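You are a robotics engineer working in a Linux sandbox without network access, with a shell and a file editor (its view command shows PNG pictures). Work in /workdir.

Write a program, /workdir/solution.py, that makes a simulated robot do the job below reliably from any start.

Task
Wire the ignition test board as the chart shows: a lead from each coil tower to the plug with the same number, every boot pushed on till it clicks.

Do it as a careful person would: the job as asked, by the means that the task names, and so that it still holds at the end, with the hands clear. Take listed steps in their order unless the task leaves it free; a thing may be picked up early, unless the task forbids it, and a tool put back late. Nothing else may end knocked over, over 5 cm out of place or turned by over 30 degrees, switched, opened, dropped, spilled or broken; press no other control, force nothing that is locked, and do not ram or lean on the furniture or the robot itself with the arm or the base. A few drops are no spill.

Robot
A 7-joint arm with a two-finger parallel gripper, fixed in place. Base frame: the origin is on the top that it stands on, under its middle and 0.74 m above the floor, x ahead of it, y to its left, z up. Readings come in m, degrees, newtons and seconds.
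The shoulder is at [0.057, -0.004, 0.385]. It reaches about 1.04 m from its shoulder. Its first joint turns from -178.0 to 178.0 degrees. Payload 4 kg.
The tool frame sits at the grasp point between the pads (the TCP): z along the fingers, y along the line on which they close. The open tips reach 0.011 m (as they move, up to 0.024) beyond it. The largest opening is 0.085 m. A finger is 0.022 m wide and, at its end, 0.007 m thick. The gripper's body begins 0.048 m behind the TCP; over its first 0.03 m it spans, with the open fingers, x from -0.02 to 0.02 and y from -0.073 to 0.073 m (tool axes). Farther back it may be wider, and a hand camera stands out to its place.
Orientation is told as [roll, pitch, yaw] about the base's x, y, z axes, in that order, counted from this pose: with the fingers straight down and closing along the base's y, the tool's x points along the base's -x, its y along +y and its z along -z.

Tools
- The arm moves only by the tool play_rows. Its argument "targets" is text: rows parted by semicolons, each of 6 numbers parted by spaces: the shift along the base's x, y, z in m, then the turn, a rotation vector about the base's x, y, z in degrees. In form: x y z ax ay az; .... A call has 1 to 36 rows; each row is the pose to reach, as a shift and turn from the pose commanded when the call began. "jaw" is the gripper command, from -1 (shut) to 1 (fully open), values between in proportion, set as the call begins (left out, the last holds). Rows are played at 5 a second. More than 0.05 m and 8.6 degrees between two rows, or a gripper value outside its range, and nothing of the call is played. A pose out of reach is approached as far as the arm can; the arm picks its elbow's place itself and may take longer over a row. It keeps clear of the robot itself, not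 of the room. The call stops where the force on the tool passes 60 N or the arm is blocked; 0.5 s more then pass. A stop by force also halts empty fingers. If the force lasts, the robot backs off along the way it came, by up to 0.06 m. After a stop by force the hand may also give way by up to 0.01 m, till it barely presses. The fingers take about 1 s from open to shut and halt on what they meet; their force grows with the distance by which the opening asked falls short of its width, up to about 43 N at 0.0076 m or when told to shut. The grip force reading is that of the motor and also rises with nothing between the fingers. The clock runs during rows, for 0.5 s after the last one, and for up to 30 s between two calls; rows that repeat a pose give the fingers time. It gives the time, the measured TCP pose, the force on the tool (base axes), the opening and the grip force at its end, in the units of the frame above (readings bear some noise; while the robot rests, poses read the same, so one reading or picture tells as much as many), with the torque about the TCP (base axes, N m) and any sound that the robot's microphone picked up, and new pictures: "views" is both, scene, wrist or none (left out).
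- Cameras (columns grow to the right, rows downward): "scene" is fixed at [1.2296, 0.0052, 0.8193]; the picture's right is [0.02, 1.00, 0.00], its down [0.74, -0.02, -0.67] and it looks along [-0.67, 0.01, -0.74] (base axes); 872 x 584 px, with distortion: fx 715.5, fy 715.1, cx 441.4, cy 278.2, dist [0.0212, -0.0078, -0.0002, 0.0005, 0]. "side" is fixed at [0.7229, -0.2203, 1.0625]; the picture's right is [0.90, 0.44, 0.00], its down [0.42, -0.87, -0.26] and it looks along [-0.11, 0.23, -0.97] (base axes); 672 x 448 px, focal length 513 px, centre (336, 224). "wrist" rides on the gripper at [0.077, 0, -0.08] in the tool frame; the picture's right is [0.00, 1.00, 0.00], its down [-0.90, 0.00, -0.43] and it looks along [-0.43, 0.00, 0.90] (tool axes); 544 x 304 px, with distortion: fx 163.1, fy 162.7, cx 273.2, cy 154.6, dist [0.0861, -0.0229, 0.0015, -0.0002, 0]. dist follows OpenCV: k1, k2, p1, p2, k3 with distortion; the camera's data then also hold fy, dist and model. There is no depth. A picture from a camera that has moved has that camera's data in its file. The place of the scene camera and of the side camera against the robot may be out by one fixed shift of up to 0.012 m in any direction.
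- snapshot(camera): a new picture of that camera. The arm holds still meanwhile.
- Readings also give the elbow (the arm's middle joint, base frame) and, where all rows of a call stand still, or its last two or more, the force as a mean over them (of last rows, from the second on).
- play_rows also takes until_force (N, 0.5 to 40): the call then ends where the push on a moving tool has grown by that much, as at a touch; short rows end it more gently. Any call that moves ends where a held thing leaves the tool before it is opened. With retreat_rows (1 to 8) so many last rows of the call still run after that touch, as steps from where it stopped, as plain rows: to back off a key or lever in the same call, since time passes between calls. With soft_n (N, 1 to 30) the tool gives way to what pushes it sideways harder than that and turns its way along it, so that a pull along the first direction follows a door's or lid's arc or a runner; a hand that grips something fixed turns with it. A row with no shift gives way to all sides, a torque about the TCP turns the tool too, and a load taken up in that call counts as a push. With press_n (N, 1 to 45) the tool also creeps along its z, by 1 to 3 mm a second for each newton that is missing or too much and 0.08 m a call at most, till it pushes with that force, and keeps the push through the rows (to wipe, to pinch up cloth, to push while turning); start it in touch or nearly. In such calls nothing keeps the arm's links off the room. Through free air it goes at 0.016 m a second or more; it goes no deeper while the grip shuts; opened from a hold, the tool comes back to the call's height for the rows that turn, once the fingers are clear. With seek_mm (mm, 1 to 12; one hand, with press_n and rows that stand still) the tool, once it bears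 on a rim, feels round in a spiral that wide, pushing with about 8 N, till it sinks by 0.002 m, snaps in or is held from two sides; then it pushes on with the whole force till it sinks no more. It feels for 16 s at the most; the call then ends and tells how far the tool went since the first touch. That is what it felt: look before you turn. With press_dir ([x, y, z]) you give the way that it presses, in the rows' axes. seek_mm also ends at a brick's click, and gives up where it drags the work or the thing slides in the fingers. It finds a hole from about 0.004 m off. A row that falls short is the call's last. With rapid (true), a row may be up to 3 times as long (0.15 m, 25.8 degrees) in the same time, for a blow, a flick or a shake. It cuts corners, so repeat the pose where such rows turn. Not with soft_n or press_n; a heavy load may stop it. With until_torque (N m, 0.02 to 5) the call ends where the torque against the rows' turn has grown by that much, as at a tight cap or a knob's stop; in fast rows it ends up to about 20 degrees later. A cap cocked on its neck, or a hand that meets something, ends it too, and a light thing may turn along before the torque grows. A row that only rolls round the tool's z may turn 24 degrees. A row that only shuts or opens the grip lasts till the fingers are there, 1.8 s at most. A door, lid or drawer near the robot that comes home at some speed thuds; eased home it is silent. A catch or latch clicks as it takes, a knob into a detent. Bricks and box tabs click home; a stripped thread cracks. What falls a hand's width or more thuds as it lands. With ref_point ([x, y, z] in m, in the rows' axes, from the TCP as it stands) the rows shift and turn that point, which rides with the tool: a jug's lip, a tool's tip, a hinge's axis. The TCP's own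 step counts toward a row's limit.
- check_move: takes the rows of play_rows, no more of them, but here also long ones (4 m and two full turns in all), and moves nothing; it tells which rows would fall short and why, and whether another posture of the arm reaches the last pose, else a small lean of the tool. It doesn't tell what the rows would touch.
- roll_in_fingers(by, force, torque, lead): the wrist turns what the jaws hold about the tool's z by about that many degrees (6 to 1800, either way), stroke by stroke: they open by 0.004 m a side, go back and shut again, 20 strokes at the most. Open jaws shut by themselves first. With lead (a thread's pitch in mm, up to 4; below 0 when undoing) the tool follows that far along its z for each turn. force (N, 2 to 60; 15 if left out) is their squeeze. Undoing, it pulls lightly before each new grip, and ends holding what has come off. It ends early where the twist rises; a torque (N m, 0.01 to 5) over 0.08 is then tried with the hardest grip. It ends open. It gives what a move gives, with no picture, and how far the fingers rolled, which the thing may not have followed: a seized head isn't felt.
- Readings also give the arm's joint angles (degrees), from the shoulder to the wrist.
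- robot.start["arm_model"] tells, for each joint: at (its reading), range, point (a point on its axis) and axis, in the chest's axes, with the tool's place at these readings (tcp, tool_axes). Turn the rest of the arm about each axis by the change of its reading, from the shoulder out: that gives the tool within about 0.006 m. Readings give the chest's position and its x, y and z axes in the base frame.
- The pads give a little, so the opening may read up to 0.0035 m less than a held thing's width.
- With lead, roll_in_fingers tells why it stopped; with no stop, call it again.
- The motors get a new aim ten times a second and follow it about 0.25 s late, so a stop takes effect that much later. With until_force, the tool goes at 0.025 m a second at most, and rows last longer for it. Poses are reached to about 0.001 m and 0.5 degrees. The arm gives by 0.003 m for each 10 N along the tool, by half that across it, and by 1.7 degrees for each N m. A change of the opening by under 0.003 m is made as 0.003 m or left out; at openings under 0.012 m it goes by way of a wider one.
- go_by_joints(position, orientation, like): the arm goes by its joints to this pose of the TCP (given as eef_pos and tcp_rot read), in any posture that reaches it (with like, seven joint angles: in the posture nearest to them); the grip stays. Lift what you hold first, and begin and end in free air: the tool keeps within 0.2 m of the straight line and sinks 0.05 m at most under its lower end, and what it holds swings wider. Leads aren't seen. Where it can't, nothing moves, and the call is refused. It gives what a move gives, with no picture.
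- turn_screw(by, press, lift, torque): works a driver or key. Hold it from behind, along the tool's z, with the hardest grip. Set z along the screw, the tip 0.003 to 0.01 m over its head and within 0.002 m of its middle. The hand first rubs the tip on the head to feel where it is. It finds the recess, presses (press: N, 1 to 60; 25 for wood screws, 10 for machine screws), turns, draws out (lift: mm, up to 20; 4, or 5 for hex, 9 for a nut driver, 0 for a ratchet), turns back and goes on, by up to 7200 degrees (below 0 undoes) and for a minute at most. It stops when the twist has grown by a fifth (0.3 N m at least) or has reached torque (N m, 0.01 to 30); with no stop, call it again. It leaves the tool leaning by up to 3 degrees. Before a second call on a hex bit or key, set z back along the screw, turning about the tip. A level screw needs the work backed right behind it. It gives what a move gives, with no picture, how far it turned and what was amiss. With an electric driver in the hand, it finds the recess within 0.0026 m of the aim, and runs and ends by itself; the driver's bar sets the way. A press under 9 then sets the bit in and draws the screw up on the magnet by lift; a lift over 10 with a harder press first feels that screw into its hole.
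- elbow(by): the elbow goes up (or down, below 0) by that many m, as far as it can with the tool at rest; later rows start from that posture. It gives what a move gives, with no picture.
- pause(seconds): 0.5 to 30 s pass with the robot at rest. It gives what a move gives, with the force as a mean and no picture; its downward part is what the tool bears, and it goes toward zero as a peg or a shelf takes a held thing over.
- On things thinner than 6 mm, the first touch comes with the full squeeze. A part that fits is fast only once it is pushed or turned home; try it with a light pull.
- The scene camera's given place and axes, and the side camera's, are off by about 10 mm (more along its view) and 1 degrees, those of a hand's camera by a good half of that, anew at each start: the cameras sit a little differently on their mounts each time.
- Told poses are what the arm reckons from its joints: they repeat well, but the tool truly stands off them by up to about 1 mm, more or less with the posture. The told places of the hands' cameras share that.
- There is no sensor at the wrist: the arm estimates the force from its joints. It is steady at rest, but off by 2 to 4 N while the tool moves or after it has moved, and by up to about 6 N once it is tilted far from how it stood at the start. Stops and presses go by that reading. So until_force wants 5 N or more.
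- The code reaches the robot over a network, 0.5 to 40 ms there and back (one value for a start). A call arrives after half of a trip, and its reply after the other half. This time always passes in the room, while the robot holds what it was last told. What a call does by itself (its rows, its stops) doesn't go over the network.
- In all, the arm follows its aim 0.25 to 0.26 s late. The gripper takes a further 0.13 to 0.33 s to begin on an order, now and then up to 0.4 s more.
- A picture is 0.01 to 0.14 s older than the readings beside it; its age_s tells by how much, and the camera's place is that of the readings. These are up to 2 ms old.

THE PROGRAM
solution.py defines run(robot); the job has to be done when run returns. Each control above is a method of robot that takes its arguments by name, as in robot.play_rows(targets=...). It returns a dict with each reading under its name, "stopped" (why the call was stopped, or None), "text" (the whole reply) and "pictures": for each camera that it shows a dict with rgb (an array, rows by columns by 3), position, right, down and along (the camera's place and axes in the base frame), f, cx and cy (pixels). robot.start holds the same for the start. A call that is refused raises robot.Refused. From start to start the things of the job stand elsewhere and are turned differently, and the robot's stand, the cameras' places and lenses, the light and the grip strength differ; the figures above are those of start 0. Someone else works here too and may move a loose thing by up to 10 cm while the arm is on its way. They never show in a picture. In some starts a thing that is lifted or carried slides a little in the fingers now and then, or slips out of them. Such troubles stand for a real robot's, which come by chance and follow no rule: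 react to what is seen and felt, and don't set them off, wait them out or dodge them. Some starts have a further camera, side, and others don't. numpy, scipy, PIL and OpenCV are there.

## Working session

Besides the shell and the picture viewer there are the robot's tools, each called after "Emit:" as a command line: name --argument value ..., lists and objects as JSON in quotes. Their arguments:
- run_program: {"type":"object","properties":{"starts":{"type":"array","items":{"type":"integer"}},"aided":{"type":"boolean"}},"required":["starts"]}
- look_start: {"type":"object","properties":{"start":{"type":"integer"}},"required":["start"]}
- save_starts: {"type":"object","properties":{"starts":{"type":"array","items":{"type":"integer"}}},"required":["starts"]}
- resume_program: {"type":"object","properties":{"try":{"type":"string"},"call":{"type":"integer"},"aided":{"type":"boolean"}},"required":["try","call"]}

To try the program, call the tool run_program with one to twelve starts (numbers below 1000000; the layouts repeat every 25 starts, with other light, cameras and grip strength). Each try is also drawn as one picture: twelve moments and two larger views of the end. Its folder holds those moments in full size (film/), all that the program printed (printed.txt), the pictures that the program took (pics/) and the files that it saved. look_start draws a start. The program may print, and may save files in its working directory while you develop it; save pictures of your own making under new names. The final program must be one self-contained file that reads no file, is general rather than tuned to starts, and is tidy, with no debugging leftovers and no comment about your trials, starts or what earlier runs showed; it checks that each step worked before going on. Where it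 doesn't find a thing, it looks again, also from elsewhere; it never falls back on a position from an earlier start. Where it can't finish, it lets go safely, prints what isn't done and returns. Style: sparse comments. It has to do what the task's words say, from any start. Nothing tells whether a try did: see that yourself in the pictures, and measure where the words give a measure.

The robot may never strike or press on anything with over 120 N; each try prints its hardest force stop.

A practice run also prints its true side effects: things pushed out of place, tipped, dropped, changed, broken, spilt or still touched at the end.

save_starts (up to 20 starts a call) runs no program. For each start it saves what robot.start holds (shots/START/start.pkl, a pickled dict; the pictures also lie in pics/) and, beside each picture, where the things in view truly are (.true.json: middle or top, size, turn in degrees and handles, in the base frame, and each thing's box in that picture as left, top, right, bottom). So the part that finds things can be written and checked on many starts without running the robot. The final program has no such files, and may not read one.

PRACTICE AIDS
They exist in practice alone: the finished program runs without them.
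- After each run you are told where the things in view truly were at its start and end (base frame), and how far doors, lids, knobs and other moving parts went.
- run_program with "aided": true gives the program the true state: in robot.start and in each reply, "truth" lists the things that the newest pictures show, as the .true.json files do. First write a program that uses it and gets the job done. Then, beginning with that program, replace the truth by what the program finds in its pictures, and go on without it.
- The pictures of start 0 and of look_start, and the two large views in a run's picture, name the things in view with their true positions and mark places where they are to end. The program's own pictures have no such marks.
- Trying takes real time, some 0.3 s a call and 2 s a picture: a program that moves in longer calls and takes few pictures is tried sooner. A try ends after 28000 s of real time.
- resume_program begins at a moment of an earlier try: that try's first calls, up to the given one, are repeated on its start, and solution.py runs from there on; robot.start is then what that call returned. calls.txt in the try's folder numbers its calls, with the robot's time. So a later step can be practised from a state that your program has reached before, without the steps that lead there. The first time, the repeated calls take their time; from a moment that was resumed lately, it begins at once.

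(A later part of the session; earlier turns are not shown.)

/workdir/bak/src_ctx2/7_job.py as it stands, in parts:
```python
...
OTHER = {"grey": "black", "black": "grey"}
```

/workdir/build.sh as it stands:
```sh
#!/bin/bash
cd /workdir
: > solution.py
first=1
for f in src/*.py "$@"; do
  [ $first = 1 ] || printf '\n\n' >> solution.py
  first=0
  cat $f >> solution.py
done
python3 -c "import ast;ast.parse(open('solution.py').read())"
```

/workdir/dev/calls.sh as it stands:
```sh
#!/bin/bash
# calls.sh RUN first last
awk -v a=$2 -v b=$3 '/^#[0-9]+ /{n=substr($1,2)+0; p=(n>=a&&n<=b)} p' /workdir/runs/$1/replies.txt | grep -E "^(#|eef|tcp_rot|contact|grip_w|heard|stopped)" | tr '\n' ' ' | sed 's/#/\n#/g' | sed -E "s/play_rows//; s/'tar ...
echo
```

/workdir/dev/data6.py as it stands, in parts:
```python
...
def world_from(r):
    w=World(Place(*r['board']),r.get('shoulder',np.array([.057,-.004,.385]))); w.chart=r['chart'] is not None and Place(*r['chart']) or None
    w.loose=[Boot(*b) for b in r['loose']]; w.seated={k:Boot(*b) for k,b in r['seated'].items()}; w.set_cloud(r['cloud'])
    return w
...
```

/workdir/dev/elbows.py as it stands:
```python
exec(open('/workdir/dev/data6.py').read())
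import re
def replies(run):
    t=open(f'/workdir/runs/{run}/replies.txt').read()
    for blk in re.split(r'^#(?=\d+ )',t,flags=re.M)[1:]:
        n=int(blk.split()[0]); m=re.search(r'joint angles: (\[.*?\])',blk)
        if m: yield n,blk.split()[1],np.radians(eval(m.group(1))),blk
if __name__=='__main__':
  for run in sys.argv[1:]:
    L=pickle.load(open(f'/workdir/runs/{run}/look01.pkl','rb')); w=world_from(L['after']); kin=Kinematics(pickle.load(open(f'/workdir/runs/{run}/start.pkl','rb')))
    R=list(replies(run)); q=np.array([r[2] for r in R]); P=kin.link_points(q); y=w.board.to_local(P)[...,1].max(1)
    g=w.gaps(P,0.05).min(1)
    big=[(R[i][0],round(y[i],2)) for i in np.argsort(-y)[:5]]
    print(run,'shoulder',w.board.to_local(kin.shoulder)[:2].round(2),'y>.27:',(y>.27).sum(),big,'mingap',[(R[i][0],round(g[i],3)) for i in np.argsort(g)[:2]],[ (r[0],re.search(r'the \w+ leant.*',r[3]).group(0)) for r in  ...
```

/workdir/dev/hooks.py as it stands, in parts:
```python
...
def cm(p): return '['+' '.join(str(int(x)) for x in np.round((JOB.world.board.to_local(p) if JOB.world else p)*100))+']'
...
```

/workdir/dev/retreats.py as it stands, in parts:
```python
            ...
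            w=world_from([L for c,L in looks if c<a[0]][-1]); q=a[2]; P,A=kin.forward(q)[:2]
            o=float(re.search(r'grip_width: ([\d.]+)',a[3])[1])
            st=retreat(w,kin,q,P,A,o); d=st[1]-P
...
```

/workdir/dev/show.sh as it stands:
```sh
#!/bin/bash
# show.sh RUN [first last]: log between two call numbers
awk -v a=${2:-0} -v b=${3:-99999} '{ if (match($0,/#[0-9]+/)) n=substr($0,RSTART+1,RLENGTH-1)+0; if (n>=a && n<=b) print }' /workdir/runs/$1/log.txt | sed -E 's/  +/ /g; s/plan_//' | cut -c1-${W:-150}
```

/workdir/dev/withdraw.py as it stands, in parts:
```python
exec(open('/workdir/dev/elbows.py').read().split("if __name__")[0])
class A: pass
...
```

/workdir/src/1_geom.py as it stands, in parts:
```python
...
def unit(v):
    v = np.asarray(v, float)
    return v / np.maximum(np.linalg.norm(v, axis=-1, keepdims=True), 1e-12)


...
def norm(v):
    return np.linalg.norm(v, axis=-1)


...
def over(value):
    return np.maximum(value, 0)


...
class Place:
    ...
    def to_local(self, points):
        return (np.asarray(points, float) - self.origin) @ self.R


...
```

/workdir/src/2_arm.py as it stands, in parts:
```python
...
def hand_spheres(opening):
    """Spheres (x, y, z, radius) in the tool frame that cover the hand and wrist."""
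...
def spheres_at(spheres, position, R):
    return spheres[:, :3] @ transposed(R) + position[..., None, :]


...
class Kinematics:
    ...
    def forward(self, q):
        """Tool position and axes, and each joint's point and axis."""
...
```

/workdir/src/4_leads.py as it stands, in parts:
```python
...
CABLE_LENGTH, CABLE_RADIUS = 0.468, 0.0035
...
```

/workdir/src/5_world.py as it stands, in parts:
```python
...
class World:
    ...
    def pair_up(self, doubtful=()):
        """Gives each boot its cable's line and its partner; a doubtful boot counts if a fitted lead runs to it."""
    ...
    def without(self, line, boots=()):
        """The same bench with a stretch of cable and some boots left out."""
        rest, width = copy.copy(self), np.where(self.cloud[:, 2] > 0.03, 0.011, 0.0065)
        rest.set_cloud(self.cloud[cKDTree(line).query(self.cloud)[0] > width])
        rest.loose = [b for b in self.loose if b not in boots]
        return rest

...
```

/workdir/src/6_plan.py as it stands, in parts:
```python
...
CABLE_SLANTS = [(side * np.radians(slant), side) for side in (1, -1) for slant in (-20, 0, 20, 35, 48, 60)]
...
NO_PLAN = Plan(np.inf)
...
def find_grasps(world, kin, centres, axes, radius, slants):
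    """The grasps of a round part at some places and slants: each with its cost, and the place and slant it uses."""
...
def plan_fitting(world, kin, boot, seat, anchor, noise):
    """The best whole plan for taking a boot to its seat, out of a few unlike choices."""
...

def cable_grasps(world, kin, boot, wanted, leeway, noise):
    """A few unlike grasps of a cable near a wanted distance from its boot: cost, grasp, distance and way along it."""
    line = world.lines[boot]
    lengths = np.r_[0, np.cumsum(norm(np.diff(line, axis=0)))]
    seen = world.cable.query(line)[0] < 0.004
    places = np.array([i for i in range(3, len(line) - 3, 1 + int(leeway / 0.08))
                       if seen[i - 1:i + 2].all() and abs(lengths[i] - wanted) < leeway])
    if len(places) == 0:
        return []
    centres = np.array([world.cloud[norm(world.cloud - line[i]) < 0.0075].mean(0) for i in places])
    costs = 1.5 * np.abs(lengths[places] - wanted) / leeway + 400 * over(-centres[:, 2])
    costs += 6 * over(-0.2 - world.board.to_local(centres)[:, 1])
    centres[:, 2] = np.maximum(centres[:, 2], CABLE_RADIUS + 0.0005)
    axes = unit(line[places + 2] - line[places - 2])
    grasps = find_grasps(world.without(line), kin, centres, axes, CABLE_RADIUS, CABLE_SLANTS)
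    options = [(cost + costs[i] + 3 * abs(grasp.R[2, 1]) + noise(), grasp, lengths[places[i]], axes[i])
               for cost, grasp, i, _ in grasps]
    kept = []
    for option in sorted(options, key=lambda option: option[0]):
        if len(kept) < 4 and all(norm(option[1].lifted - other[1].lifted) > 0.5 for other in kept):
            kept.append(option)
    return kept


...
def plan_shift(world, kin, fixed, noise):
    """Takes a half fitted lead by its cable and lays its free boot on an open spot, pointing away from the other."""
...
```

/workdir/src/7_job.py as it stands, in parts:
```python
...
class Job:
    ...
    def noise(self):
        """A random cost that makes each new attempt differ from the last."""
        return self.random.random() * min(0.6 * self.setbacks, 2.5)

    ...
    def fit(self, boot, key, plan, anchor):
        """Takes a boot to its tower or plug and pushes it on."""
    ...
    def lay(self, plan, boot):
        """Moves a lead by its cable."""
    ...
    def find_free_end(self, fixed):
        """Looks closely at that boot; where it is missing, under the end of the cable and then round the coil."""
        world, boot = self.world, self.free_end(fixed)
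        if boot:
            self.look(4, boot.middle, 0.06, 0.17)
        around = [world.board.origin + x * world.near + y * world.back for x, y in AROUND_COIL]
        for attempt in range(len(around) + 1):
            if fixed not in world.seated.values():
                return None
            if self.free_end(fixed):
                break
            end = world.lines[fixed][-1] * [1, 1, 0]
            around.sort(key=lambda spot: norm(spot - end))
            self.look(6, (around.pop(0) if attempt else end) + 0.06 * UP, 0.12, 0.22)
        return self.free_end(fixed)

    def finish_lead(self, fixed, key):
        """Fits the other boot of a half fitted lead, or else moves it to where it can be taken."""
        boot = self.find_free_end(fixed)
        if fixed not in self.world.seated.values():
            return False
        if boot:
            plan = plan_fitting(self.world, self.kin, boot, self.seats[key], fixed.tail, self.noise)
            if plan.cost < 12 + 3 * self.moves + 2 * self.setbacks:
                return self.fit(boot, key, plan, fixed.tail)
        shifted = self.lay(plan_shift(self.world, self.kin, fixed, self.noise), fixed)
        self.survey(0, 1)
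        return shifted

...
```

```bash
cd /workdir && W=140 dev/show.sh 033_start127 | grep -v "way cost" | sed 's/F changed by as much as was asked; the c[a-z]*/Fchg/' | head -190
```

```text
numbers (3, 1, 2, 4) 1.81
numbers (1, 2, 3, 4) 1.31
chart [-12 15 0] 0.60
 L1 #44 t60 n6: b[24 10 1]11P b[20 -2 1]11P g[31 11 1]9P g[26 -4 1]8P
START 1 #44 t60 sb0 mv0
 L2 #52 t72 n4: b[20 -2 1]11P b[24 10 1]10P g[26 -4 1]8P g[30 11 1]8P
 fitting g[26 -4 1] 1.5 at [26 -5 3] (0.8) h-128 dip45 s-23 spot[27 -8 0] fl0.0
 L3 #95 t191 n6: b[23 -6 4]11S b[25 10 1]11P g[31 11 1]8P
FINISH black 1 #95 t191 sb0 mv0
 L4 #104 t208 n4: b[23 -6 4]11S b[25 10 1]10P g[31 11 1]8P
 fitting b[23 -6 4] 0.4 at [22 -6 5] (0.2) h-56 dip52 mid[6 -9 17]
 L5 #137 t283 n6: g[-20 -9 1]8 b[25 10 1]10P g[31 11 1]8P
START 2 #137 t283 sb0 mv0
 L6 #154 t314 n5: b[24 10 1]11P g[31 11 1]8P g[-20 -9 1]8
 fetch g[31 11 1] 4.9 at [37 -11 3] mid[43 -11 36] to[18 -16 4] way-170
 L7 #192 t384 n6: b[43 -20 1]11P g[41 -13 1]8P g[-20 -9 1]8
START 2 #192 t384 sb0 mv1
 L8 #200 t396 n4: b[42 -20 1]11P g[41 -13 1]8P g[-20 -9 1]8
 fitting g[41 -13 1] 2.0 at [40 -13 3] (0.9) h135 dip45 s29 spot[18 12 0] fl0.0
 L9 #244 t519 n6: b[3 12 3]11S g[-20 -9 1]8
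FINISH black 2 #244 t519 sb0 mv0
 L10 #253 t540 n4: b[3 12 3]11S g[-20 -10 1]8
 fitting b[3 12 3] 9.5 at [2 12 4] (0.9) h-32 dip45 mid[10 0 32]
 ! #273 play uf7 row 12: Fchg [0 -14 12] [ 2 -2 3] 0.0296
 GET FREE #273 t607 True [0 -14 12]
 ! #276 play uf7 row 4: Fchg [0 -12 18] [ 2 -2 0] 0.0296
 freed #276 t614 [0 -12 18]
 ! #277 play uf7 row 1: Fchg [0 -12 18] [ 2 -3 0] 0.0296
 run FAILED #278 t618 [-1 -12 18]->[-1 -12 38] w0.0296
 GET FREE #278 t618 False [-1 -12 18]
 ! #280 play uf7 row 2: Fchg [2 -15 17] [ 3 -4 -1] 0.0296
 freed #280 t621 [2 -15 17]
 ! #281 play uf8 row 1: Fchg [2 -15 17] [ 3 -5 -2] 0.0296
 run FAILED #282 t624 [2 -15 17]->[0 -19 33] w0.0296
 GET FREE #282 t624 False [2 -15 17]
 ! #284 play uf8 row 2: Fchg [3 -15 16] [ 3 -5 -1] 0.03
 freed #284 t627 [3 -15 16]
 ! #285 play uf8 row 1: Fchg [3 -16 17] [ 2 -6 -2] 0.03
 run FAILED #286 t629 [3 -15 16]->[4 -25 26] w0.03
 GET FREE #286 t629 False [3 -15 16]
 ! #288 play uf8 row 2: Fchg [5 -16 14] [ 2 -8 0] 0.03
 freed #288 t633 [5 -16 14]
 ! #289 play uf9 row 1: Fchg [4 -16 15] [ 3 -8 -2] 0.0296
 run FAILED #290 t636 [5 -16 14]->[6 -9 37] w0.03
 GET FREE #290 t636 False [5 -16 14]
 freed #292 t640 [-2 -19 15]
 ! #293 play uf10 row 2: Fchg [1 -18 16] [ 0 -5 -2] 0.0296
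 run FAILED #294 t644 [-2 -19 15]->[-2 -5 37] w0.0303
 GET FREE #294 t644 False [-2 -19 15]
 ! #296 play uf10 row 3: Fchg [-1 -23 13] [-3 -5 0] 0.0326
 freed #296 t648 [-1 -23 13]
 ! #297 play uf10 row 1: Fchg [-2 -23 13] [-2 -6 -1] 0.0318
 run FAILED #298 t651 [-1 -23 13]->[-7 -15 39] w0.0326
 GET FREE #298 t651 False [-1 -23 13]
 ! #300 play uf10 row 3: Fchg [1 -22 11] [-3 -7 0] 0.0326
 freed #300 t654 [1 -22 11]
 ! #301 play uf11 row 1: Fchg [1 -22 13] [ 0 -8 -1] 0.0363
 run FAILED #302 t657 [1 -22 11]->[7 -19 35] w0.0318
 GET FREE #302 t657 False [1 -22 11]
 ! #304 play uf11 row 2: Fchg [0 -22 13] [ 0 -8 -1] 0.0314
 freed #304 t660 [0 -22 13]
 ! #305 play uf12 row 1: Fchg [0 -22 14] [-1 -8 -2] 0.0311
 run FAILED #306 t663 [0 -22 13]->[3 -10 37] w0.0314
 GET FREE #306 t663 False [0 -22 13]
 ! #308 play uf12 row 2: Fchg [2 -23 12] [ -3 -10 1] 0.0333
 freed #308 t666 [2 -23 12]
 ! #309 play uf13 row 1: Fchg [1 -21 14] [ 2 -7 -4] 0.03
 run FAILED #310 t669 [2 -23 12]->[8 -10 37] w0.0326
 GET FREE #310 t669 False [2 -23 12]
 ! #312 play uf13 row 2: Fchg [2 -23 11] [-2 -9 1] 0.0333
 freed #312 t672 [2 -23 11]
 ! #313 play uf14 row 2: Fchg [2 -21 13] [ 1 -7 -2] 0.0303
 run FAILED #314 t676 [2 -23 11]->[7 -11 36] w0.0326
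 GET FREE #314 t676 False [2 -23 11]
 freed #316 t680 [-4 -22 15]
 ! #317 play uf15 row 2: Fchg [-3 -23 16] [-3 -7 -3] 0.0307
 run FAILED #318 t684 [-4 -22 15]->[2 -17 36] w0.0307
 GET FREE #318 t684 False [-4 -22 15]
 ! #320 play uf15 row 4: Fchg [-10 -24 18] [-4 -3 0] 0.0329
 freed #320 t688 [-10 -24 18]
 ! #321 play uf16 row 3: Fchg [-8 -22 26] [-6 -5 -6] 0.0307
 run FAILED #322 t695 [-10 -23 18]->[0 -20 36] w0.03
 GET FREE #322 t695 False [-10 -24 19]
 freed #324 t700 [-6 -24 11]
 ! #325 play uf18 row 6: Fchg [-6 -20 27] [-4 -1 -3] 0.03
 run FAILED #326 t711 [-6 -24 11]->[3 -10 35] w0.03
 GET FREE #326 t711 False [-6 -24 11]
 ! #328 play uf18 row 3: Fchg [-8 -26 13] [-8 -4 1] 0.03
 freed #328 t715 [-8 -26 13]
 ! #329 play uf19 row 6: Fchg [-4 -19 29] [-3 -1 -4] 0.0296
 run FAILED #330 t726 [-8 -26 13]->[-1 -9 36] w0.03
 GET FREE #330 t726 False [-8 -25 14]
 ! #332 play uf19 row 3: Fchg [-6 -27 13] [-10 -7 2] 0.03
 freed #332 t730 [-6 -27 13]
 looks off grey[-3 -3 8] 0.53 #347 t765
 L11 #362 t789 n6: g[-20 -10 1]8
START 4 #362 t789 sb0 mv0
 L12 #381 t824 n6: b[-39 -9 1]12P b[-26 -10 1]11 g[-33 -11 1]8P g[-20 -9 1]8
 L13 #397 t853 n5: g[-33 -11 1]9P b[-26 -10 1]8 b[-39 -9 1]12P g[-20 -9 1]8
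 fetch g[-33 -11 1] 9.9 at [-33 -32 3] mid[-1 -14 57] to[18 8 4] way146
 L14 #442 t954 n6: b[36 -10 1]11P g[27 -12 1]8P b[-26 -10 1]8 g[-20 -9 1]8
START 4 #442 t954 sb0 mv1
 L15 #452 t970 n4: g[27 -12 1]8P b[36 -10 1]11P b[-26 -10 1]8 g[-20 -9 1]8
 fitting g[27 -12 1] 6.3 at [27 -12 3] (4.8) h-32 dip15 s83 spot[14 14 0] fl0.0
 L16 #488 t1068 n6: b[9 12 4]10S b[-26 -10 1]8 g[-20 -9 1]8
FINISH black 4 #488 t1068 sb0 mv0
 L17 #506 t1101 n4: b[9 12 4]11S b[-26 -10 1]8 g[-20 -9 1]8
 fitting b[9 12 4] 1.4 at [9 11 6] (1.1) h-32 dip52 mid[10 -11 17]
 L18 #544 t1190 n6: b[-26 -10 1]8 g[-20 -9 1]8
START 3 #544 t1190 sb0 mv0
 L19 #563 t1224 n6: b[-26 -10 1]11 g[-20 -9 1]8
 L20 #575 t1244 n5: b[-26 -10 1]11P g[-20 -9 1]9P
 fetch g[-20 -9 1] 5.8 at [-14 -31 3] mid[-4 0 55] to[42 -13 4] way-38
 L21 #612 t1327 n6: b[23 3 1]11P g[22 -4 1]8P
START 3 #612 t1327 sb0 mv1
 L22 #622 t1344 n4: b[23 3 1]11P g[22 -4 1]8P
 fitting g[22 -4 1] 2.7 at [23 -5 2] (1.7) h159 dip52 s54 spot[19 13 0] fl0.0
 L23 #681 t1476 n6: b[8 12 4]9S
FINISH black 3 #681 t1476 sb0 mv0
 L24 #700 t1509 n4: b[8 12 4]11S
 fitting b[8 12 4] 12.5 at [8 12 6] (8.4) h-32 dip45 mid[16 0 27]
 shift g[-3 3 8] 1.3 at [2 14 14] mid[9 10 25] to[15 8 12] way-14
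 take FAILED #719 t1558 w0.0229
 L25 #735 t1583 n6: b[7 10 4]7S
 L26 #748 t1606 n6: b[7 10 4]7S
FINISH black 3 #748 t1606 sb1 mv0
 L27 #769 t1640 n4: b[7 10 4]11S
 fitting b[7 10 4] 11.5 at [7 10 6] (7.2) h-32 dip45 mid[15 -1 27]
 ! #786 play seek row 3: it sank and bears again, or is held from [4 -13 11] [4 1 3] 0.0181
 ! #788 play uf25 row 8: Fchg [4 -12 11] [ 3 -2 6] 0.0181
 ! #790 play uf25 row 6: Fchg [4 -12 11] [4 2 3] 0.0181
 ! #792 play uf25 row 7: Fchg [5 -13 11] [ 2 -3 9] 0.0181
 ! #796 play seek row 3: it sank and bears again, or is held from [4 -13 11] [ 2 -1 4] 0.0185
 ! #798 play uf25 row 7: Fchg [4 -12 11] [ 5 -2 4] 0.0181
 ! #800 play uf25 row 6: Fchg [4 -12 11] [4 0 0] 0.0181
 ! #802 play uf25 row 5: Fchg [5 -13 11] [2 0 6] 0.0181
 push FAILED #803 t1730
 put_back #809 t1739 w0.0181 at [7 10 13]
 L28 #831 t1793 n6: 
 looks off grey[-3 -3 8] 0.41 #845 t1813
 L29 #862 t1833 n6: b[7 10 4]7S
FINISH black 3 #862 t1833 sb2 mv0
 L30 #880 t1874 n4: b[7 10 4]11S
 fitting b[7 10 4] 12.6 at [7 10 6] (7.7) h-8 dip52 mid[16 -1 27]
 ! #906 play uf7 row 3: Fchg [10 -13 24] [ 2 -1 -1] 0.03
 run FAILED #907 t1956 [8 -13 15]->[13 -7 35] w0.0303
 GET FREE #907 t1956 True [8 -13 15]
 ! #909 play uf7 row 8: Fchg [6 -12 13] [1 0 5] 0.0303
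 freed #912 t1974 [16 2 27]
 looks off grey[-3 -3 8] 0.40 #928 t2005
 looks off grey[-3 -3 8] 0.42 #941 t2026
 L31 #941 t2026 n6: 
 L32 #955 t2050 n6: 
FINISH grey 2 #955 t2050 sb2 mv0
 L33 #976 t2089 n6: 
 L34 #991 t2121 n6: 
 L35 #1005 t2151 n6: 
 L36 #1020 t2181 n6: 
 L37 #1033 t2207 n6: 
 L38 #1048 t2236 n6: 
 shift b[-3 -12 8] 7.0 at [-3 -7 19] mid[6 -12 31] to[20 -14 8] way-1
 ! #1056 play uf8 row 1: Fchg pop [-3 -7 19] [1 4 3] 0.0059
 put_back #1056 t2262 w0.0059 at [-3 -7 19]
 L39 #1074 t2300 n6: 
 L40 #1090 t2331 n6: 
FINISH grey 2 #1090 t2331 sb3 mv0
 L41 #1109 t2362 n6: 
 L42 #1122 t2390 n6: 
 L43 #1137 t2424 n6: 
 L44 #1150 t2451 n6: 
 L45 #1162 t2472 n6: 
 L46 #1176 t2499 n6: 
 shift b[-3 -12 8] 5.1 at [-1 -12 21] mid[15 -17 27] to[17 -14 11] way97
 L47 #1213 t2592 n6: 
 L48 #1228 t2620 n6: g[13 -17 3]9S b[7 -11 5]7 b[1 -10 6]7
FINISH grey 2 #1228 t2620 sb3 mv1
 L49 #1236 t2633 n4: g[13 -17 3]8S b[11 -11 4]7 b[7 -11 5]7 b[1 -10 6]7
 fitting g[13 -17 3] 8.4 at [14 -17 4] (3.3) h159 dip45 mid[7 -16 22]
 L50 #1276 t2739 n6: b[11 -11 4]7
END #1277 t2753 real 2964 cpu 417 joints 139 b1 b2 b3 b4 g1 g2 g3 g4
```

```bash
cd /workdir && for r in runs/033_*; do [ $r = runs/033_start127 ] && continue; awk -v r=$(basename $r) '/fitting|fetch|drag|shift/{last=$1" "$2} /^FINISH|^START/{st=$1} (/! #/ && !/snap/) || /FAILED|looks off/ {print r, st, last, $0}' $r/log.txt; done | cut -c5-190 | sed 's/F changed by as much as was asked; the c[a-z]*/Fchg/; s/  */ /g; s/plan_//' | head -60
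```

```text
start108 START fitting g[30 ! #74 play uf7 12: joint 6 at its end (1 is at the shoulder) [-4 2 12] [ 1 -2 2] 0.0332
start108 START fitting g[30 ! #80 play uf7 row 5: Fchg [9 3 32] [ 2 -2 -5] 0.0332
start108 START fitting g[30 run FAILED #81 t145 [18 -3 25]->[5 5 35] w0.0332
start108 START fitting g[30 ! #84 play uf8 thud [16 -14 34] [ 0 -2 2] 0.0332
start108 START fitting g[30 looks off grey[3 3 8] 0.44 #104 t213
start108 START fitting g[23 ! #384 play seek row 3: it sank and bears again, or is held from [3 -1 11] [2 0 4] 0.0211
start108 START fitting g[23 ! #386 play uf25 row 7: Fchg [3 -1 11] [2 1 8] 0.0211
start108 START fitting g[23 ! #388 play uf25 row 6: Fchg [3 -1 11] [1 0 4] 0.0211
start108 START fitting g[23 ! #390 play uf25 row 7: Fchg [3 -1 11] [-4 1 15] 0.0211
start108 START fitting g[23 ! #394 play seek row 3: it sank and bears again, or is held from [3 -1 11] [1 0 3] 0.0211
start108 START fitting g[23 ! #396 play uf25 row 6: Fchg [3 -1 11] [0 2 5] 0.0211
start108 START fitting g[23 ! #398 play uf25 row 5: Fchg [3 -1 11] [1 1 3] 0.0211
start108 START fitting g[23 ! #400 play uf25 row 7: Fchg [3 -1 11] [-2 3 14] 0.0211
start108 START fitting g[23 push FAILED #401 t801
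start108 START fitting g[23 looks off grey[-3 -3 8] 0.38 #450 t896
start108 START fitting g[23 ! #496 play seek row 3: it sank and bears again, or is held from [3 -2 10] [ 1 -1 2] 0.0223
start108 START fitting g[23 ! #498 play uf25 row 5: Fchg [3 -2 10] [ 0 -1 1] 0.0223
start108 START fitting g[23 ! #500 play uf25 row 5: Fchg [3 -2 10] [-2 -4 3] 0.0223
start108 START fitting g[23 looks off grey[-3 -3 8] 0.47 #526 t1061
start110 START fitting g[20 ! #532 play uf7 17: joint 6 at its end (1 is at the shoulder) [-7 5 16] [-1 -3 -4] 0.0326
start110 FINISH shift g[-3 ! #630 play uf8 row 4: Fchg [22 1 10] [-2 1 -1] 0.0061
start110 FINISH shift g[-3 run FAILED #632 t1429 [7 12 16]->[23 1 9] w0.0061
start110 FINISH shift g[-3 looks off grey[-3 3 8] 0.43 #652 t1480
start114 START fetch g[35 take FAILED #569 t1244 w0.0228
start116 START fitting g[16 ! #662 play uf7 row 5: Fchg [-3 11 29] [ 3 3 -4] 0.0329
start116 START fitting g[16 run FAILED #663 t1390 [-5 8 14]->[-2 12 33] w0.0333
start126 START fitting g[18 ! #401 play uf7 row 5: Fchg [4 -6 9] [-3 4 4] 0.0329
```

```bash
cd /workdir && cat > dev/second.py <<'E'
import glob,re,sys
rows=[];sh=[]
for d in sorted(glob.glob('runs/0[23][0-9]_*')):
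    if d[5:8]<sys.argv[1]: continue
    t=open(d+'/log.txt').read()
    blocks=re.split(r'^(?=START|FINISH)',t,flags=re.M)
    for i,b in enumerate(blocks):
        if not b.startswith('FINISH'): continue
        m=re.search(r'plan_fitting (\w)\[(.*?)\] (\S+)(?: at .*?\((\S+)\) h(\S+) dip(\d+))?',b)
        tr=[k for k in ('push FAILED','run FAILED','GET FREE','take FAILED','looks off','left the tool') if k in b]
        if 'plan_shift' in b:
            n=re.search(r'plan_fitting (\w)\[(.*?)\] (\S+)',blocks[i+1]) if i+1<len(blocks) else None
            sh.append((d[5:],m and m.group(2,3),re.search(r'plan_shift.*',b)[0][11:],tr,n and n.group(2,3)))
        elif m: rows.append((float(m[3]),d[5:],b.split()[2],m[2],m[4],m[5],m[6],tr))
import numpy as np
for lo,hi in ((0,1),(1,2),(2,3),(3,5),(5,8),(8,99)):
    r=[x for x in rows if lo<=x[0]<hi]; print(lo,hi,len(r),'trouble',sum(bool(set(x[-1])-{'left the tool','looks off'}) for x in r))
for x in sorted(rows):
    if x[0]>=4 or x[-1]: print(*x)
for x in sh: print(*x)
E
python3 dev/second.py 029
```

```text
0 1 150 trouble 2
1 2 35 trouble 1
2 3 15 trouble 0
3 5 20 trouble 1
5 8 9 trouble 2
8 99 12 trouble 4
0.4 030_start40 3 -22 2 3 0.2 -123 45 ['left the tool']
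0.4 030_start42 4 -18 -2 3 0.2 -134 35 ['run FAILED', 'left the tool']
0.6 031_start32 4 20 9 3 0.3 -57 25 ['run FAILED', 'left the tool']
1.5 031_start35 3 17 8 3 0.5 -80 45 ['push FAILED']
4.1 030_start27 4 14 -3 4 0.4 -44 25 []
4.2 031_start57 3 14 10 1 3.7 -68 15 ['GET FREE']
4.2 033_start110 3 18 4 2 1.8 -80 35 []
4.7 032_start51 2 -1 -4 8 2.3 -69 15 []
4.9 029_start1213 2 -18 2 4 0.3 -135 25 []
5.3 032_start91 2 9 -16 4 1.8 -32 25 ['push FAILED']
5.4 030_start27 3 15 11 4 2.1 -56 25 []
5.8 032_start58 3 17 10 3 3.4 -68 52 ['run FAILED', 'looks off']
6.3 031_start27 3 6 9 4 4.1 -69 52 []
6.3 033_start132 3 11 10 4 2.6 -69 25 []
6.6 033_start131 3 13 7 5 1.6 -68 15 []
7.4 031_start27 4 9 8 3 0.5 -93 45 []
7.7 029_start1011 1 -18 6 3 1.9 -155 15 []
7.9 032_start94 1 -4 9 4 4.9 -134 52 []
8.3 032_start83 3 15 11 4 6.2 -81 45 []
8.4 033_start127 2 13 -17 3 3.3 159 45 []
8.6 030_start39 2 1 -9 5 2.3 -159 35 []
8.7 032_start81 3 15 8 3 5.4 -56 5 []
8.9 033_start103 1 -7 9 4 6.7 -110 52 []
9.1 032_start58 3 14 16 1 6.2 -68 35 ['GET FREE', 'looks off']
9.5 033_start127 2 3 12 3 0.9 -32 45 ['run FAILED', 'GET FREE', 'looks off']
10.8 030_start27 2 6 7 5 2.6 -80 45 []
11.1 031_start32 3 3 8 4 2.8 -57 45 ['looks off']
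11.5 033_start127 3 7 10 4 7.2 -32 45 ['push FAILED', 'looks off']
11.6 029_start1011 2 -15 -16 2 9.3 -119 15 []
12.6 033_start127 3 7 10 4 7.7 -8 52 ['run FAILED', 'GET FREE', 'looks off']
029_start1213 ('-30 12 4', 'inf') g[-3 3 8] 3.6 at [-23 3 23] mid[-17 -9 29] to[-11 -1 12] way74 [] ('-15 9 3', '0.9')
029_start201 None b[-10 -12 8] 20.7 at [-10 4 24] mid[0 -1 34] to[10 -6 18] way49 ['run FAILED'] None
029_start201 None b[-10 -12 8] 19.9 at [-10 1 24] mid[-10 -2 35] to[10 -6 14] way1 ['run FAILED'] ('13 3 5', '1.3')
029_start201 ('-8 -10 16', '30.7') b[-10 -12 8] 11.0 at [-8 2 28] mid[-21 2 31] to[-14 1 18] way-1 [] None
029_start201 None b[-10 -12 8] 13.2 at [-8 1 26] mid[-22 3 28] to[-15 5 14] way5 ['take FAILED'] None
029_start809 ('-5 6 5', 'inf') g[3 3 8] 3.4 at [0 9 19] mid[-17 3 25] to[-15 -2 15] way-13 [] ('-18 1 4', '0.5')
030_start201 ('4 7 4', '20.3') g[-3 -3 8] inf [] ('4 7 4', '3.5')
031_start32 ('3 8 4', '13.0') g[-3 3 8] 3.3 at [6 9 22] mid[4 15 31] to[15 8 17] way-43 ['take FAILED'] ('3 8 4', '11.1')
031_start35 ('14 17 4', 'inf') g[-3 3 8] 7.4 at [10 13 23] mid[13 9 29] to[17 5 18] way-51 [] ('17 8 3', '1.5')
031_start57 ('14 9 1', 'inf') g[-3 3 8] 2.7 at [6 15 12] mid[11 10 27] to[14 7 18] way-40 ['take FAILED'] ('14 10 1', '4.2')
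032_start85 ('15 15 4', 'inf') g[-3 3 8] 3.5 at [7 16 19] mid[3 11 36] to[20 5 15] way-10 [] ('16 8 3', '0.9')
033_start103 ('-6 9 4', '24.6') g[3 3 8] inf [] ('-7 9 4', '8.9')
033_start110 ('12 12 3', 'inf') g[-3 3 8] inf [] ('12 12 3', 'inf')
033_start110 ('12 12 3', 'inf') g[-3 3 8] 4.9 at [7 12 9] mid[25 6 17] to[23 1 9] way-159 ['run FAILED', 'looks off'] ('18 4 2', '4.2')
033_start114 ('-2 -1 9', '16.7') g[-3 -3 8] 1.8 at [-5 -1 25] mid[-19 -11 29] to[-19 -7 15] way54 [] ('-15 -3 4', '0.9')
033_start126 ('5 11 4', '13.2') g[-3 3 8] 4.4 at [-1 15 16] mid[16 11 27] to[19 -7 13] way-102 [] ('16 4 2', '1.1')
033_start127 ('8 12 4', '12.5') g[-3 3 8] 1.3 at [2 14 14] mid[9 10 25] to[15 8 12] way-14 ['take FAILED'] ('7 10 4', '11.5')
033_start127 None b[-3 -12 8] 7.0 at [-3 -7 19] mid[6 -12 31] to[20 -14 8] way-1 [] None
033_start127 None b[-3 -12 8] 5.1 at [-1 -12 21] mid[15 -17 27] to[17 -14 11] way97 [] ('13 -17 3', '8.4')
```

```bash
cd /workdir && dev/calls.sh 033_start127 708 720; echo; grep -n "take FAILED" runs/031_start32/log.txt runs/031_start57/log.txt; dev/calls.sh 033_start114 561 570; dev/calls.sh 031_start32 573 580; cat dev/cloud.py
```

```text
#708  {1} [0.3265,-0.2485,0.2993] [-0.5,-0.9,-124.0] F[0.0,3.6,2.6] w0.0229 
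#709 go_by_joints  [0.3268,-0.2481,0.2993] [-0.4,-1.0,-124.1] F[0.3,2.3,-0.7] w0.0229 
#710  {6} [0.336,-0.2611,0.2652] [0.2,-1.7,-84.1] F[-2.1,2.2,2.8] w0.0229 
#711 go_by_joints  [0.3364,-0.2612,0.2654] [-0.1,-2.0,-84.2] F[0.6,2.4,2.2] w0.0229 
#712  {2} [0.3365,-0.2632,0.2013] [0.2,-1.6,-81.6] F[1.8,1.7,1.3] w0.0229 
#713 snapshot {'camera': 'wrist'} 
#714  {3} [0.338,-0.2647,0.1617] [0.0,-2.0,-81.1] F[0.7,1.3,1.9] w0.0229 
#715  {5,uf12} [0.3381,-0.2661,0.14] [0.1,-2.0,-81.1] F[-0.3,2.5,3.0] w0.0229 
#716  {6,'jaw': -1.0} [0.338,-0.266,0.1399] [0.0,-2.0,-81.1] F[-0.4,2.4,3.2] w0.0 
#717  {1} [0.338,-0.266,0.1399] [0.0,-2.0,-81.1] F[-0.5,2.3,3.1] w0.0 
#718  {6,'jaw': -0.45882352941176474} [0.338,-0.266,0.1398] [0.0,-2.0,-81.1] F[-0.3,2.5,3.1] w0.0229 
#719  {29,uf7.0} [0.3375,-0.2615,0.2809] [0.1,-2.1,-81.1] F[0.6,2.7,-0.5] w0.0229 
#720  {3,uf7.0} [0.3984,-0.2573,0.3397] [4.0,14.5,-89.5] F[-1.9,3.0,-0.4] w0.0229 


runs/031_start32/log.txt:62:  take FAILED #720 t1512 w0.0229
runs/031_start57/log.txt:75:  take FAILED #812 t1603 w0.0226

#561  {3} [0.8312,0.1743,0.0546] [0.4,57.9,-125.2] F[-0.1,-0.5,-0.7] w0.0237 
#562 go_by_joints  [0.8314,0.1744,0.0551] [0.0,57.9,-125.4] F[-1.1,-1.0,-1.3] w0.0237 
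#563 snapshot {'camera': 'wrist'} 
#564  {3} [0.8505,0.203,0.0337] [-0.1,57.9,-125.3] F[-0.8,-1.4,-0.1] w0.0237 
#565  {5,uf12} [0.8624,0.2152,0.0276] [0.5,58.4,-124.9] F[-3.8,-3.5,4.5] w0.0237 
#566  {6,'jaw': -1.0} [0.8623,0.2194,0.0282] [0.3,58.7,-125.2] F[-3.1,0.9,5.1] w0.0 
#567  {1} [0.8623,0.2194,0.0282] [0.3,58.7,-125.2] F[-3.2,0.8,5.2] w0.0 
#568  {6,'jaw': -0.45882352941176474} [0.8621,0.2194,0.0281] [0.2,58.8,-125.3] F[-0.8,-0.6,-0.4] w0.0228 
#569  {29,uf7.0} [0.791,0.119,0.0945] [0.1,58.1,-125.4] F[-0.4,0.9,-1.4] w0.0228 
#570  {9,uf7.0} [0.754,0.3255,0.1318] [13.2,11.8,-99.6] F[0.2,-0.7,0.9] w0.0228 


#573 go_by_joints  [0.2957,-0.0965,0.2992] [0.4,12.0,54.3] F[0.5,2.8,1.6] w0.0211 
#574  {5} [0.3031,-0.0857,0.3002] [-0.2,35.8,48.4] F[1.1,0.5,2.9] w0.0211 
#575  {11} [0.3816,-0.1436,0.1136] [0.3,54.5,57.5] F[0.4,1.5,1.6] w0.0211 
#576  {1,'views': 'both'} [0.3814,-0.1437,0.1136] [0.3,54.5,57.6] F[0.3,1.6,1.6] w0.0211 
#577  {14,uf10} [0.3814,-0.1443,0.0463] [0.3,54.5,57.5] F[-0.2,0.9,7.8] w0.0211 
#578  {1} [0.3814,-0.1443,0.0464] [0.3,54.5,57.5] F[-0.1,0.9,7.8] w0.0211 
#579  {6,'jaw': -0.12941176470588234} [0.3818,-0.1444,0.0454] [0.3,54.5,57.5] F[-0.3,0.4,5.3] w0.0372 
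#580  {12,uf7.0} [0.4077,-0.1033,0.0797] [0.3,54.5,57.5] F[-0.1,1.8,3.7] w0.0372 

exec(open('/workdir/dev/data6.py').read())
# cloud.py RUN LOOK...: three projections of the cloud with traced lines
def proj(w,truth=()):
    b=w.board; ims=[]
    for (i,j),(u0,v0) in (((0,1),(.25,.25)),((0,2),(.25,.42)),((1,2),(.25,.42))):
        im=np.full((460,500,3),255,'uint8'); f=lambda p:(int((p[i]+u0)*1000),int((v0-p[j])*1000))
        for p in b.to_local(w.cloud): cv2.circle(im,f(p),1,(150,190,255),-1)
        for p in np.vstack([TOWERS,PLUGS]): cv2.circle(im,f(p),5,(200,160,0),1)
        for k,(x,l) in enumerate(w.lines.items()):
            c=[(255,0,255),(0,0,0),(0,140,0),(255,100,0),(255,0,0),(0,0,255),(0,160,160),(120,60,0)][k%8]
            cv2.line(im,f(b.to_local(x.tail)),f(b.to_local(x.mouth)),(0,0,0) if x.kind=='black' else (150,150,150),9)
            if x.kind=='grey' or x not in w.partner: cv2.polylines(im,[np.int32([f(p) for p in b.to_local(l)])],False,c,1 if x in w.partner else 2)
        for x in truth:
            if x['name'].startswith('long'): cv2.circle(im,f(b.to_local(x['centre'])),14,(255,0,255),1)
        ims.append(im)
    return ims
if __name__=='__main__':
    ims=[]
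    for a in sys.argv[2:]:
        run,n=(a.split(':') if ':' in a else (sys.argv[1],a))
        L=load_look(run,int(n)); w=world_from(L['after']); w.pair_up(); ims+=proj(w,L['truth'])
    mont(ims,3,0.85,'/workdir/view/a.png')
```

```bash
cd /workdir && ls runs/033_start127/pics | sed -n '1,4p;200,203p'; grep -n "snapshot" runs/033_start127/calls.txt | sed -n '1,3p'; grep -n "^713\|#713\| 713 " runs/033_start127/calls.txt | head; dev/calls.sh 031_start32 712 720;  dev/calls.sh 031_start57 805 812; python3 dev/cloud.py 033_start127 24
```

```text
000_scene.json
000_scene.png
000_side.json
000_side.png
1186_wrist.png
1188_wrist.json
1188_wrist.png
1190_wrist.json
2:2 1.2 s snapshot
4:4 3.5 s snapshot
10:10 11.2 s snapshot
713:713 1544.0 s snapshot

#712 go_by_joints  [0.4026,-0.3641,0.4001] [4.5,-8.4,112.0] F[-0.1,2.2,-0.4] w0.0229 
#713  {9} [0.3924,-0.2407,0.2821] [-0.2,-7.5,157.2] F[0.7,1.4,0.6] w0.0229 
#714 snapshot {'camera': 'wrist'} 
#715  {3} [0.3889,-0.2395,0.243] [0.0,-7.3,157.2] F[1.3,0.9,1.0] w0.0229 
#716  {5,uf12} [0.3854,-0.2389,0.223] [0.0,-7.2,157.2] F[-0.7,2.1,1.8] w0.0229 
#717  {6,'jaw': -1.0} [0.3854,-0.2389,0.223] [0.0,-7.2,157.2] F[-0.6,2.1,1.7] w0.0 
#718  {1} [0.3854,-0.2389,0.223] [0.0,-7.2,157.2] F[-0.5,2.2,1.9] w0.0 
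#719  {6,'jaw': -0.45882352941176474} [0.3854,-0.2389,0.223] [0.0,-7.2,157.2] F[-0.6,2.1,1.7] w0.0229 
#720  {12,uf7.0} [0.3922,-0.2413,0.2832] [0.0,-7.2,157.1] F[0.2,1.8,-1.7] w0.0229 


#805  {12} [0.3459,-0.2806,0.1771] [0.2,-8.8,164.9] F[-0.1,-0.6,-0.5] w0.023 
#806 snapshot {'camera': 'wrist'} 
#807  {3} [0.3399,-0.2803,0.1383] [-0.4,-8.5,164.9] F[0.8,0.7,1.2] w0.023 
#808  {5,uf12} [0.3368,-0.2784,0.1163] [0.0,-8.7,165.0] F[0.3,-0.4,1.0] w0.023 
#809  {6,'jaw': -1.0} [0.3369,-0.2783,0.1165] [0.0,-8.7,165.0] F[0.4,-0.4,0.9] w0.0 
#810  {1} [0.3368,-0.2784,0.1165] [0.0,-8.7,165.0] F[0.4,-0.4,0.9] w0.0 
#811  {6,'jaw': -0.45882352941176474} [0.3369,-0.2784,0.1166] [-0.1,-8.7,165.0] F[0.3,-0.4,0.9] w0.0226 
#812  {12,uf7.0} [0.3458,-0.2815,0.1754] [0.0,-8.7,165.0] F[1.1,-1.4,-0.7] w0.0226 
```

View /workdir/view/a.png

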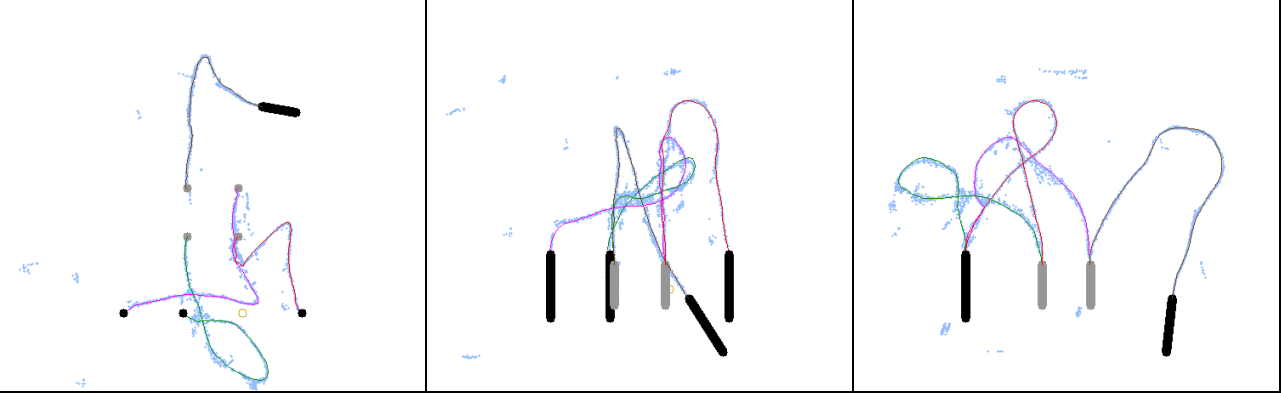

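```bash
cd /workdir && cat > dev/shifts.py <<'E'
exec(open('/workdir/dev/elbows.py').read().split("if __name__")[0])
for d in sorted(glob.glob('/workdir/runs/0[23][0-9]_*')):
    run=os.path.basename(d)
    if run[:3]<'026': continue
    t=open(d+'/log.txt').read().splitlines()
    for i,l in enumerate(t):
        if 'plan_shift' in l and 'inf' not in l:
            m=[re.match(r' L(\d+) #(\d+)',x) for x in t[:i]]; m=[x for x in m if x][-1]
            L=pickle.load(open(f'{d}/look{int(m[1]):02d}.pkl','rb')); w=world_from(L['after']); w.pair_up()
            kin=Kinematics(pickle.load(open(d+'/start.pkl','rb')))
            r=[x for x in replies(run) if x[0]>int(m[2]) and "'jaw': -1.0" in x[3].split('\n')[0]]
            if not r: continue
            r=r[0]; P,R=kin.forward(r[2])[:2]; width=float(re.search(r'grip_width: ([\d.]+)',r[3])[1])
            line=min(w.lines.values(),key=lambda ln:norm(ln-P-0.014*R[:,2]).min()); k=norm(line-P-0.014*R[:,2]).argmin()
            S=hand_spheres(0.023); S=S[S[:,2]<-0.005]
            pts=np.stack([spheres_at(S,P-b*R[:,2],R) for b in (0,.02,.04,.06)])
            pen=(S[:,3]+CABLE_RADIUS-cKDTree(line).query(pts)[0]).max()
            ax=unit(line[min(k+2,len(line)-1)]-line[max(k-2,0)])
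            print(run,r[0],'width',width,'pen %.3f'%pen,'slant %.0f'%np.degrees(np.arcsin(abs(ax@R[:,2]))),'off',((line[k]-P)@R).round(3),w.board.to_local(P).round(2))
E
python3 dev/shifts.py
```

```text
028_start19 643 width 0.006 pen 0.007 slant 60 off [ 0.001 -0.001  0.011] [-0.02  0.1   0.16]
028_start2 348 width 0.006 pen -0.009 slant 48 off [0.001 0.001 0.013] [-0.08 -0.11  0.2 ]
028_start2 410 width 0.0057 pen -0.013 slant 21 off [-0.004  0.001  0.013] [-0.05 -0.1   0.22]
028_start2 469 width 0.0057 pen -0.014 slant 24 off [0.001 0.001 0.013] [-0.06 -0.1   0.22]
028_start2 632 width 0.006 pen -0.001 slant 46 off [-0.001  0.001  0.012] [0.05 0.08 0.15]
028_start2 706 width 0.006 pen -0.012 slant 35 off [-0.002  0.001  0.014] [0.05 0.05 0.19]
029_start1213 212 width 0.006 pen -0.008 slant 60 off [ 0.001 -0.001  0.013] [-0.23  0.03  0.23]
029_start201 661 width 0.0059 pen -0.017 slant 20 off [0.001 0.    0.013] [-0.1   0.04  0.24]
029_start201 814 width 0.0059 pen 0.004 slant 48 off [ 0.001 -0.001  0.013] [-0.1   0.01  0.23]
029_start201 928 width 0.0059 pen -0.017 slant 0 off [ 0.001 -0.     0.012] [-0.08  0.02  0.27]
029_start201 1091 width 0.0 pen 0.005 slant 60 off [-0.001 -0.002  0.015] [-0.08  0.01  0.25]
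029_start809 602 width 0.0065 pen -0.008 slant 48 off [-0.001 -0.001  0.013] [-0.    0.09  0.19]
031_start32 717 width 0.0 pen 0.019 slant 60 off [-0.002  0.001  0.013] [0.06 0.09 0.22]
031_start35 561 width 0.006 pen 0.004 slant 60 off [ 0.002 -0.001  0.012] [0.1  0.13 0.23]
031_start57 809 width 0.0 pen 0.015 slant 48 off [0.001 0.    0.013] [0.06 0.15 0.12]
032_start85 569 width 0.0061 pen -0.005 slant 60 off [0.    0.001 0.014] [0.07 0.16 0.19]
033_start110 624 width 0.0061 pen -0.023 slant 20 off [ 0.001 -0.     0.024] [0.07 0.12 0.09]
033_start114 388 width 0.006 pen -0.005 slant 60 off [0.    0.001 0.015] [-0.05 -0.01  0.25]
033_start126 646 width 0.0061 pen 0.002 slant 48 off [0.001 0.001 0.012] [-0.01  0.15  0.16]
033_start127 716 width 0.0 pen 0.016 slant 60 off [ 0.001 -0.001  0.012] [0.02 0.14 0.14]
033_start127 1055 width 0.0059 pen -0.010 slant 48 off [-0.001 -0.001  0.013] [-0.03 -0.07  0.19]
033_start127 1184 width 0.0059 pen -0.016 slant 0 off [-0.     0.     0.012] [-0.01 -0.12  0.2 ]
```

```bash
cd /workdir && python3 - <<'E'
def rep(p,*pairs):
    s=open(p).read()
    for a,b in pairs:
        assert s.count(a)==1,(p,a,s.count(a))
        s=s.replace(a,b)
    open(p,'w').write(s)
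rep('src/6_plan.py',
('''def cable_grasps(world, kin, boot, wanted, leeway, noise):
''','''def shoving(grasp, cable):
    """How far the hand's body gets into the very cable that it is to take, which would push it out of the fingers."""
    body = hand_spheres(grasp.opening)
    body = body[body[:, 2] < -0.005]
    points = spheres_at(body, grasp.position - np.array([[0], [0.02], [0.04]]) * grasp.R[:, 2], grasp.R)
    return over(body[:, 3] + CABLE_RADIUS + 0.003 - cable.query(points)[0]).max()


def cable_grasps(world, kin, boot, wanted, leeway, noise):
'''),
('''    grasps = find_grasps(world.without(line), kin, centres, axes, CABLE_RADIUS, CABLE_SLANTS)
    options = [(cost + costs[i] + 3 * abs(grasp.R[2, 1]) + noise(), grasp, lengths[places[i]], axes[i])
               for cost, grasp, i, _ in grasps]
''','''    own, options = cKDTree(line), []
    for cost, grasp, i, _ in find_grasps(world.without(line), kin, centres, axes, CABLE_RADIUS, CABLE_SLANTS):
        cost += costs[i] + 3 * abs(grasp.R[2, 1]) + 400 * shoving(grasp, own) + noise()
        options.append((cost, grasp, lengths[places[i]], axes[i]))
'''))
rep('src/7_job.py',
('''        if boot:
            plan = plan_fitting(self.world, self.kin, boot, self.seats[key], fixed.tail, self.noise)
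            if plan.cost < 12 + 3 * self.moves + 2 * self.setbacks:
                return self.fit(boot, key, plan, fixed.tail)
        shifted = self.lay(plan_shift(self.world, self.kin, fixed, self.noise), fixed)
''','''        plan = plan_fitting(self.world, self.kin, boot, self.seats[key], fixed.tail, self.noise) if boot else NO_PLAN
        cost = plan.cost - 3 * self.moves - 2 * self.setbacks
        shift = plan_shift(self.world, self.kin, fixed, self.noise) if cost > 5.5 else NO_PLAN
        if cost < min(shift.cost + 2.5, 12):
            return self.fit(boot, key, plan, fixed.tail)
        shifted = self.lay(shift, fixed)
'''),
('''"""Fits the other boot of a half fitted lead, or else moves it to where it can be taken."""''',
 '''"""Fits the other boot of a half fitted lead, or first moves it to where that is easier."""'''))
E
awk 'length>120{print FILENAME": "FNR": "length}' src/*.py
cat > dev/shift2.py <<'E'
exec(open('/workdir/dev/elbows.py').read().split("if __name__")[0])
for d in sorted(glob.glob('/workdir/runs/03[0-9]_*')):
    run=os.path.basename(d)
    t=open(d+'/log.txt').read().splitlines(); fin=False
    for i,l in enumerate(t):
        if l.startswith(('START','FINISH')): fin=l.startswith('FINISH black')
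        c=re.search(r'plan_fitting b\[.*?\] (\S+)',l)
        if fin and c and float(c[1])>5.5:
            m=[re.match(r' L(\d+) #(\d+)',x) for x in t[:i]]; m=[x for x in m if x][-1]
            L=pickle.load(open(f'{d}/look{int(m[1]):02d}.pkl','rb')); w=world_from(L['after']); w.pair_up()
            kin=Kinematics(pickle.load(open(d+'/start.pkl','rb')))
            fixed=[b for (k,n),b in w.seated.items() if (OTHER[k],n) not in w.seated][0]
            t0=time.time(); p=plan_shift(w,kin,fixed,lambda:0); cm=lambda x:(w.board.to_local(x)*100).round().astype(int)
            print(run,m[1],c[0][13:],'| shift %.1f'%p.cost,p.grasp and (cm(p.grasp.position).tolist(),cm(kin.forward(p.way[-1])[0]).tolist(),round(shoving(p.grasp,cKDTree(w.lines[fixed])),3)),'%.0fs'%(time.time()-t0),flush=True)
E
python3 dev/shift2.py
```

```text
030_start201 8 b[4 7 4] 20.3 | shift inf None 0s
030_start27 14 b[6 7 5] 10.8 | shift 4.0 ([6, 4, 14], [22, -5, 10], np.float64(0.0)) 6s
030_start39 15 b[1 -9 5] 8.6 | shift inf None 0s
031_start27 21 b[9 8 3] 7.4 | shift 2.8 ([11, 3, 15], [21, -11, 13], np.float64(0.0)) 2s
031_start27 28 b[6 9 4] 6.3 | shift 2.3 ([8, 8, 16], [14, -5, 8], np.float64(0.0)) 5s
031_start32 28 b[3 8 4] 13.0 | shift 3.6 ([5, 9, 22], [11, 7, 14], np.float64(0.0)) 4s
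031_start32 31 b[3 8 4] 11.1 | shift 3.6 ([4, 9, 17], [19, -7, 13], np.float64(0.0)) 3s
031_start35 22 b[14 17 4] inf | shift 8.1 ([9, 14, 27], [9, 6, 20], np.float64(0.0)) 6s
031_start57 32 b[14 9 1] inf | shift 5.5 ([6, 13, 9], [12, 7, 13], np.float64(0.0)) 7s
032_start58 24 b[17 10 3] 5.8 | shift 2.3 ([9, 9, 18], [9, 11, 15], np.float64(0.0)) 4s
032_start58 38 b[14 16 1] 9.1 | shift 5.3 ([7, 8, 5], [6, 9, 7], np.float64(0.0)) 4s
032_start81 22 b[15 8 3] 8.7 | shift 5.0 ([11, 9, 9], [20, -8, 9], np.float64(0.0)) 2s
032_start83 22 b[15 11 4] 8.3 | shift 2.5 ([10, 7, 20], [9, 11, 17], np.float64(0.0)) 6s
032_start85 24 b[15 15 4] inf | shift 3.5 ([7, 16, 19], [20, 5, 15], np.float64(0.0)) 3s
032_start94 27 b[-4 9 4] 7.9 | shift 2.6 ([0, 13, 15], [-15, -6, 13], np.float64(0.0)) 4s
033_start103 22 b[-6 9 4] 24.6 | shift inf None 0s
033_start103 25 b[-7 9 4] 8.9 | shift 4.9 ([-3, 12, 14], [-16, -6, 12], np.float64(0.0)) 6s
033_start110 22 b[12 12 3] inf | shift inf None 0s
033_start110 25 b[12 12 3] inf | shift 4.9 ([7, 12, 9], [23, 1, 9], np.float64(0.0)) 2s
033_start114 15 b[-2 -1 9] 16.7 | shift 1.8 ([-5, -1, 25], [-19, -7, 15], np.float64(0.0)) 3s
033_start126 26 b[5 11 4] 13.2 | shift 4.7 ([0, 15, 16], [19, -7, 13], np.float64(0.001)) 4s
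033_start127 10 b[3 12 3] 9.5 | shift 1.4 ([6, 7, 13], [18, -8, 10], np.float64(0.0)) 3s
033_start127 24 b[8 12 4] 12.5 | shift 2.0 ([3, 14, 14], [12, 7, 10], np.float64(0.0)) 3s
033_start127 27 b[7 10 4] 11.5 | shift 3.8 ([3, 12, 13], [10, 9, 6], np.float64(0.0)) 3s
033_start127 30 b[7 10 4] 12.6 | shift 1.8 ([2, 13, 15], [19, -7, 12], np.float64(0.0)) 3s
033_start131 22 b[13 7 5] 6.6 | shift 6.4 ([9, 8, 14], [17, -7, 12], np.float64(0.0)) 5s
033_start132 24 b[11 10 4] 6.3 | shift 9.2 ([10, 8, 11], [20, -8, 9], np.float64(0.0)) 6s
```

```bash
cd /workdir && python3 dev/fuzz.py 2>&1 | grep -c ok; python3 dev/fuzz.py 2>&1 | grep FAIL; ./build.sh dev/hooks.py && cp -r src bak/src_034; du -sh runs; df -h . | tail -1
```

```text
50
16G	runs
/dev/vda        252G   17G   65G  21% /
```

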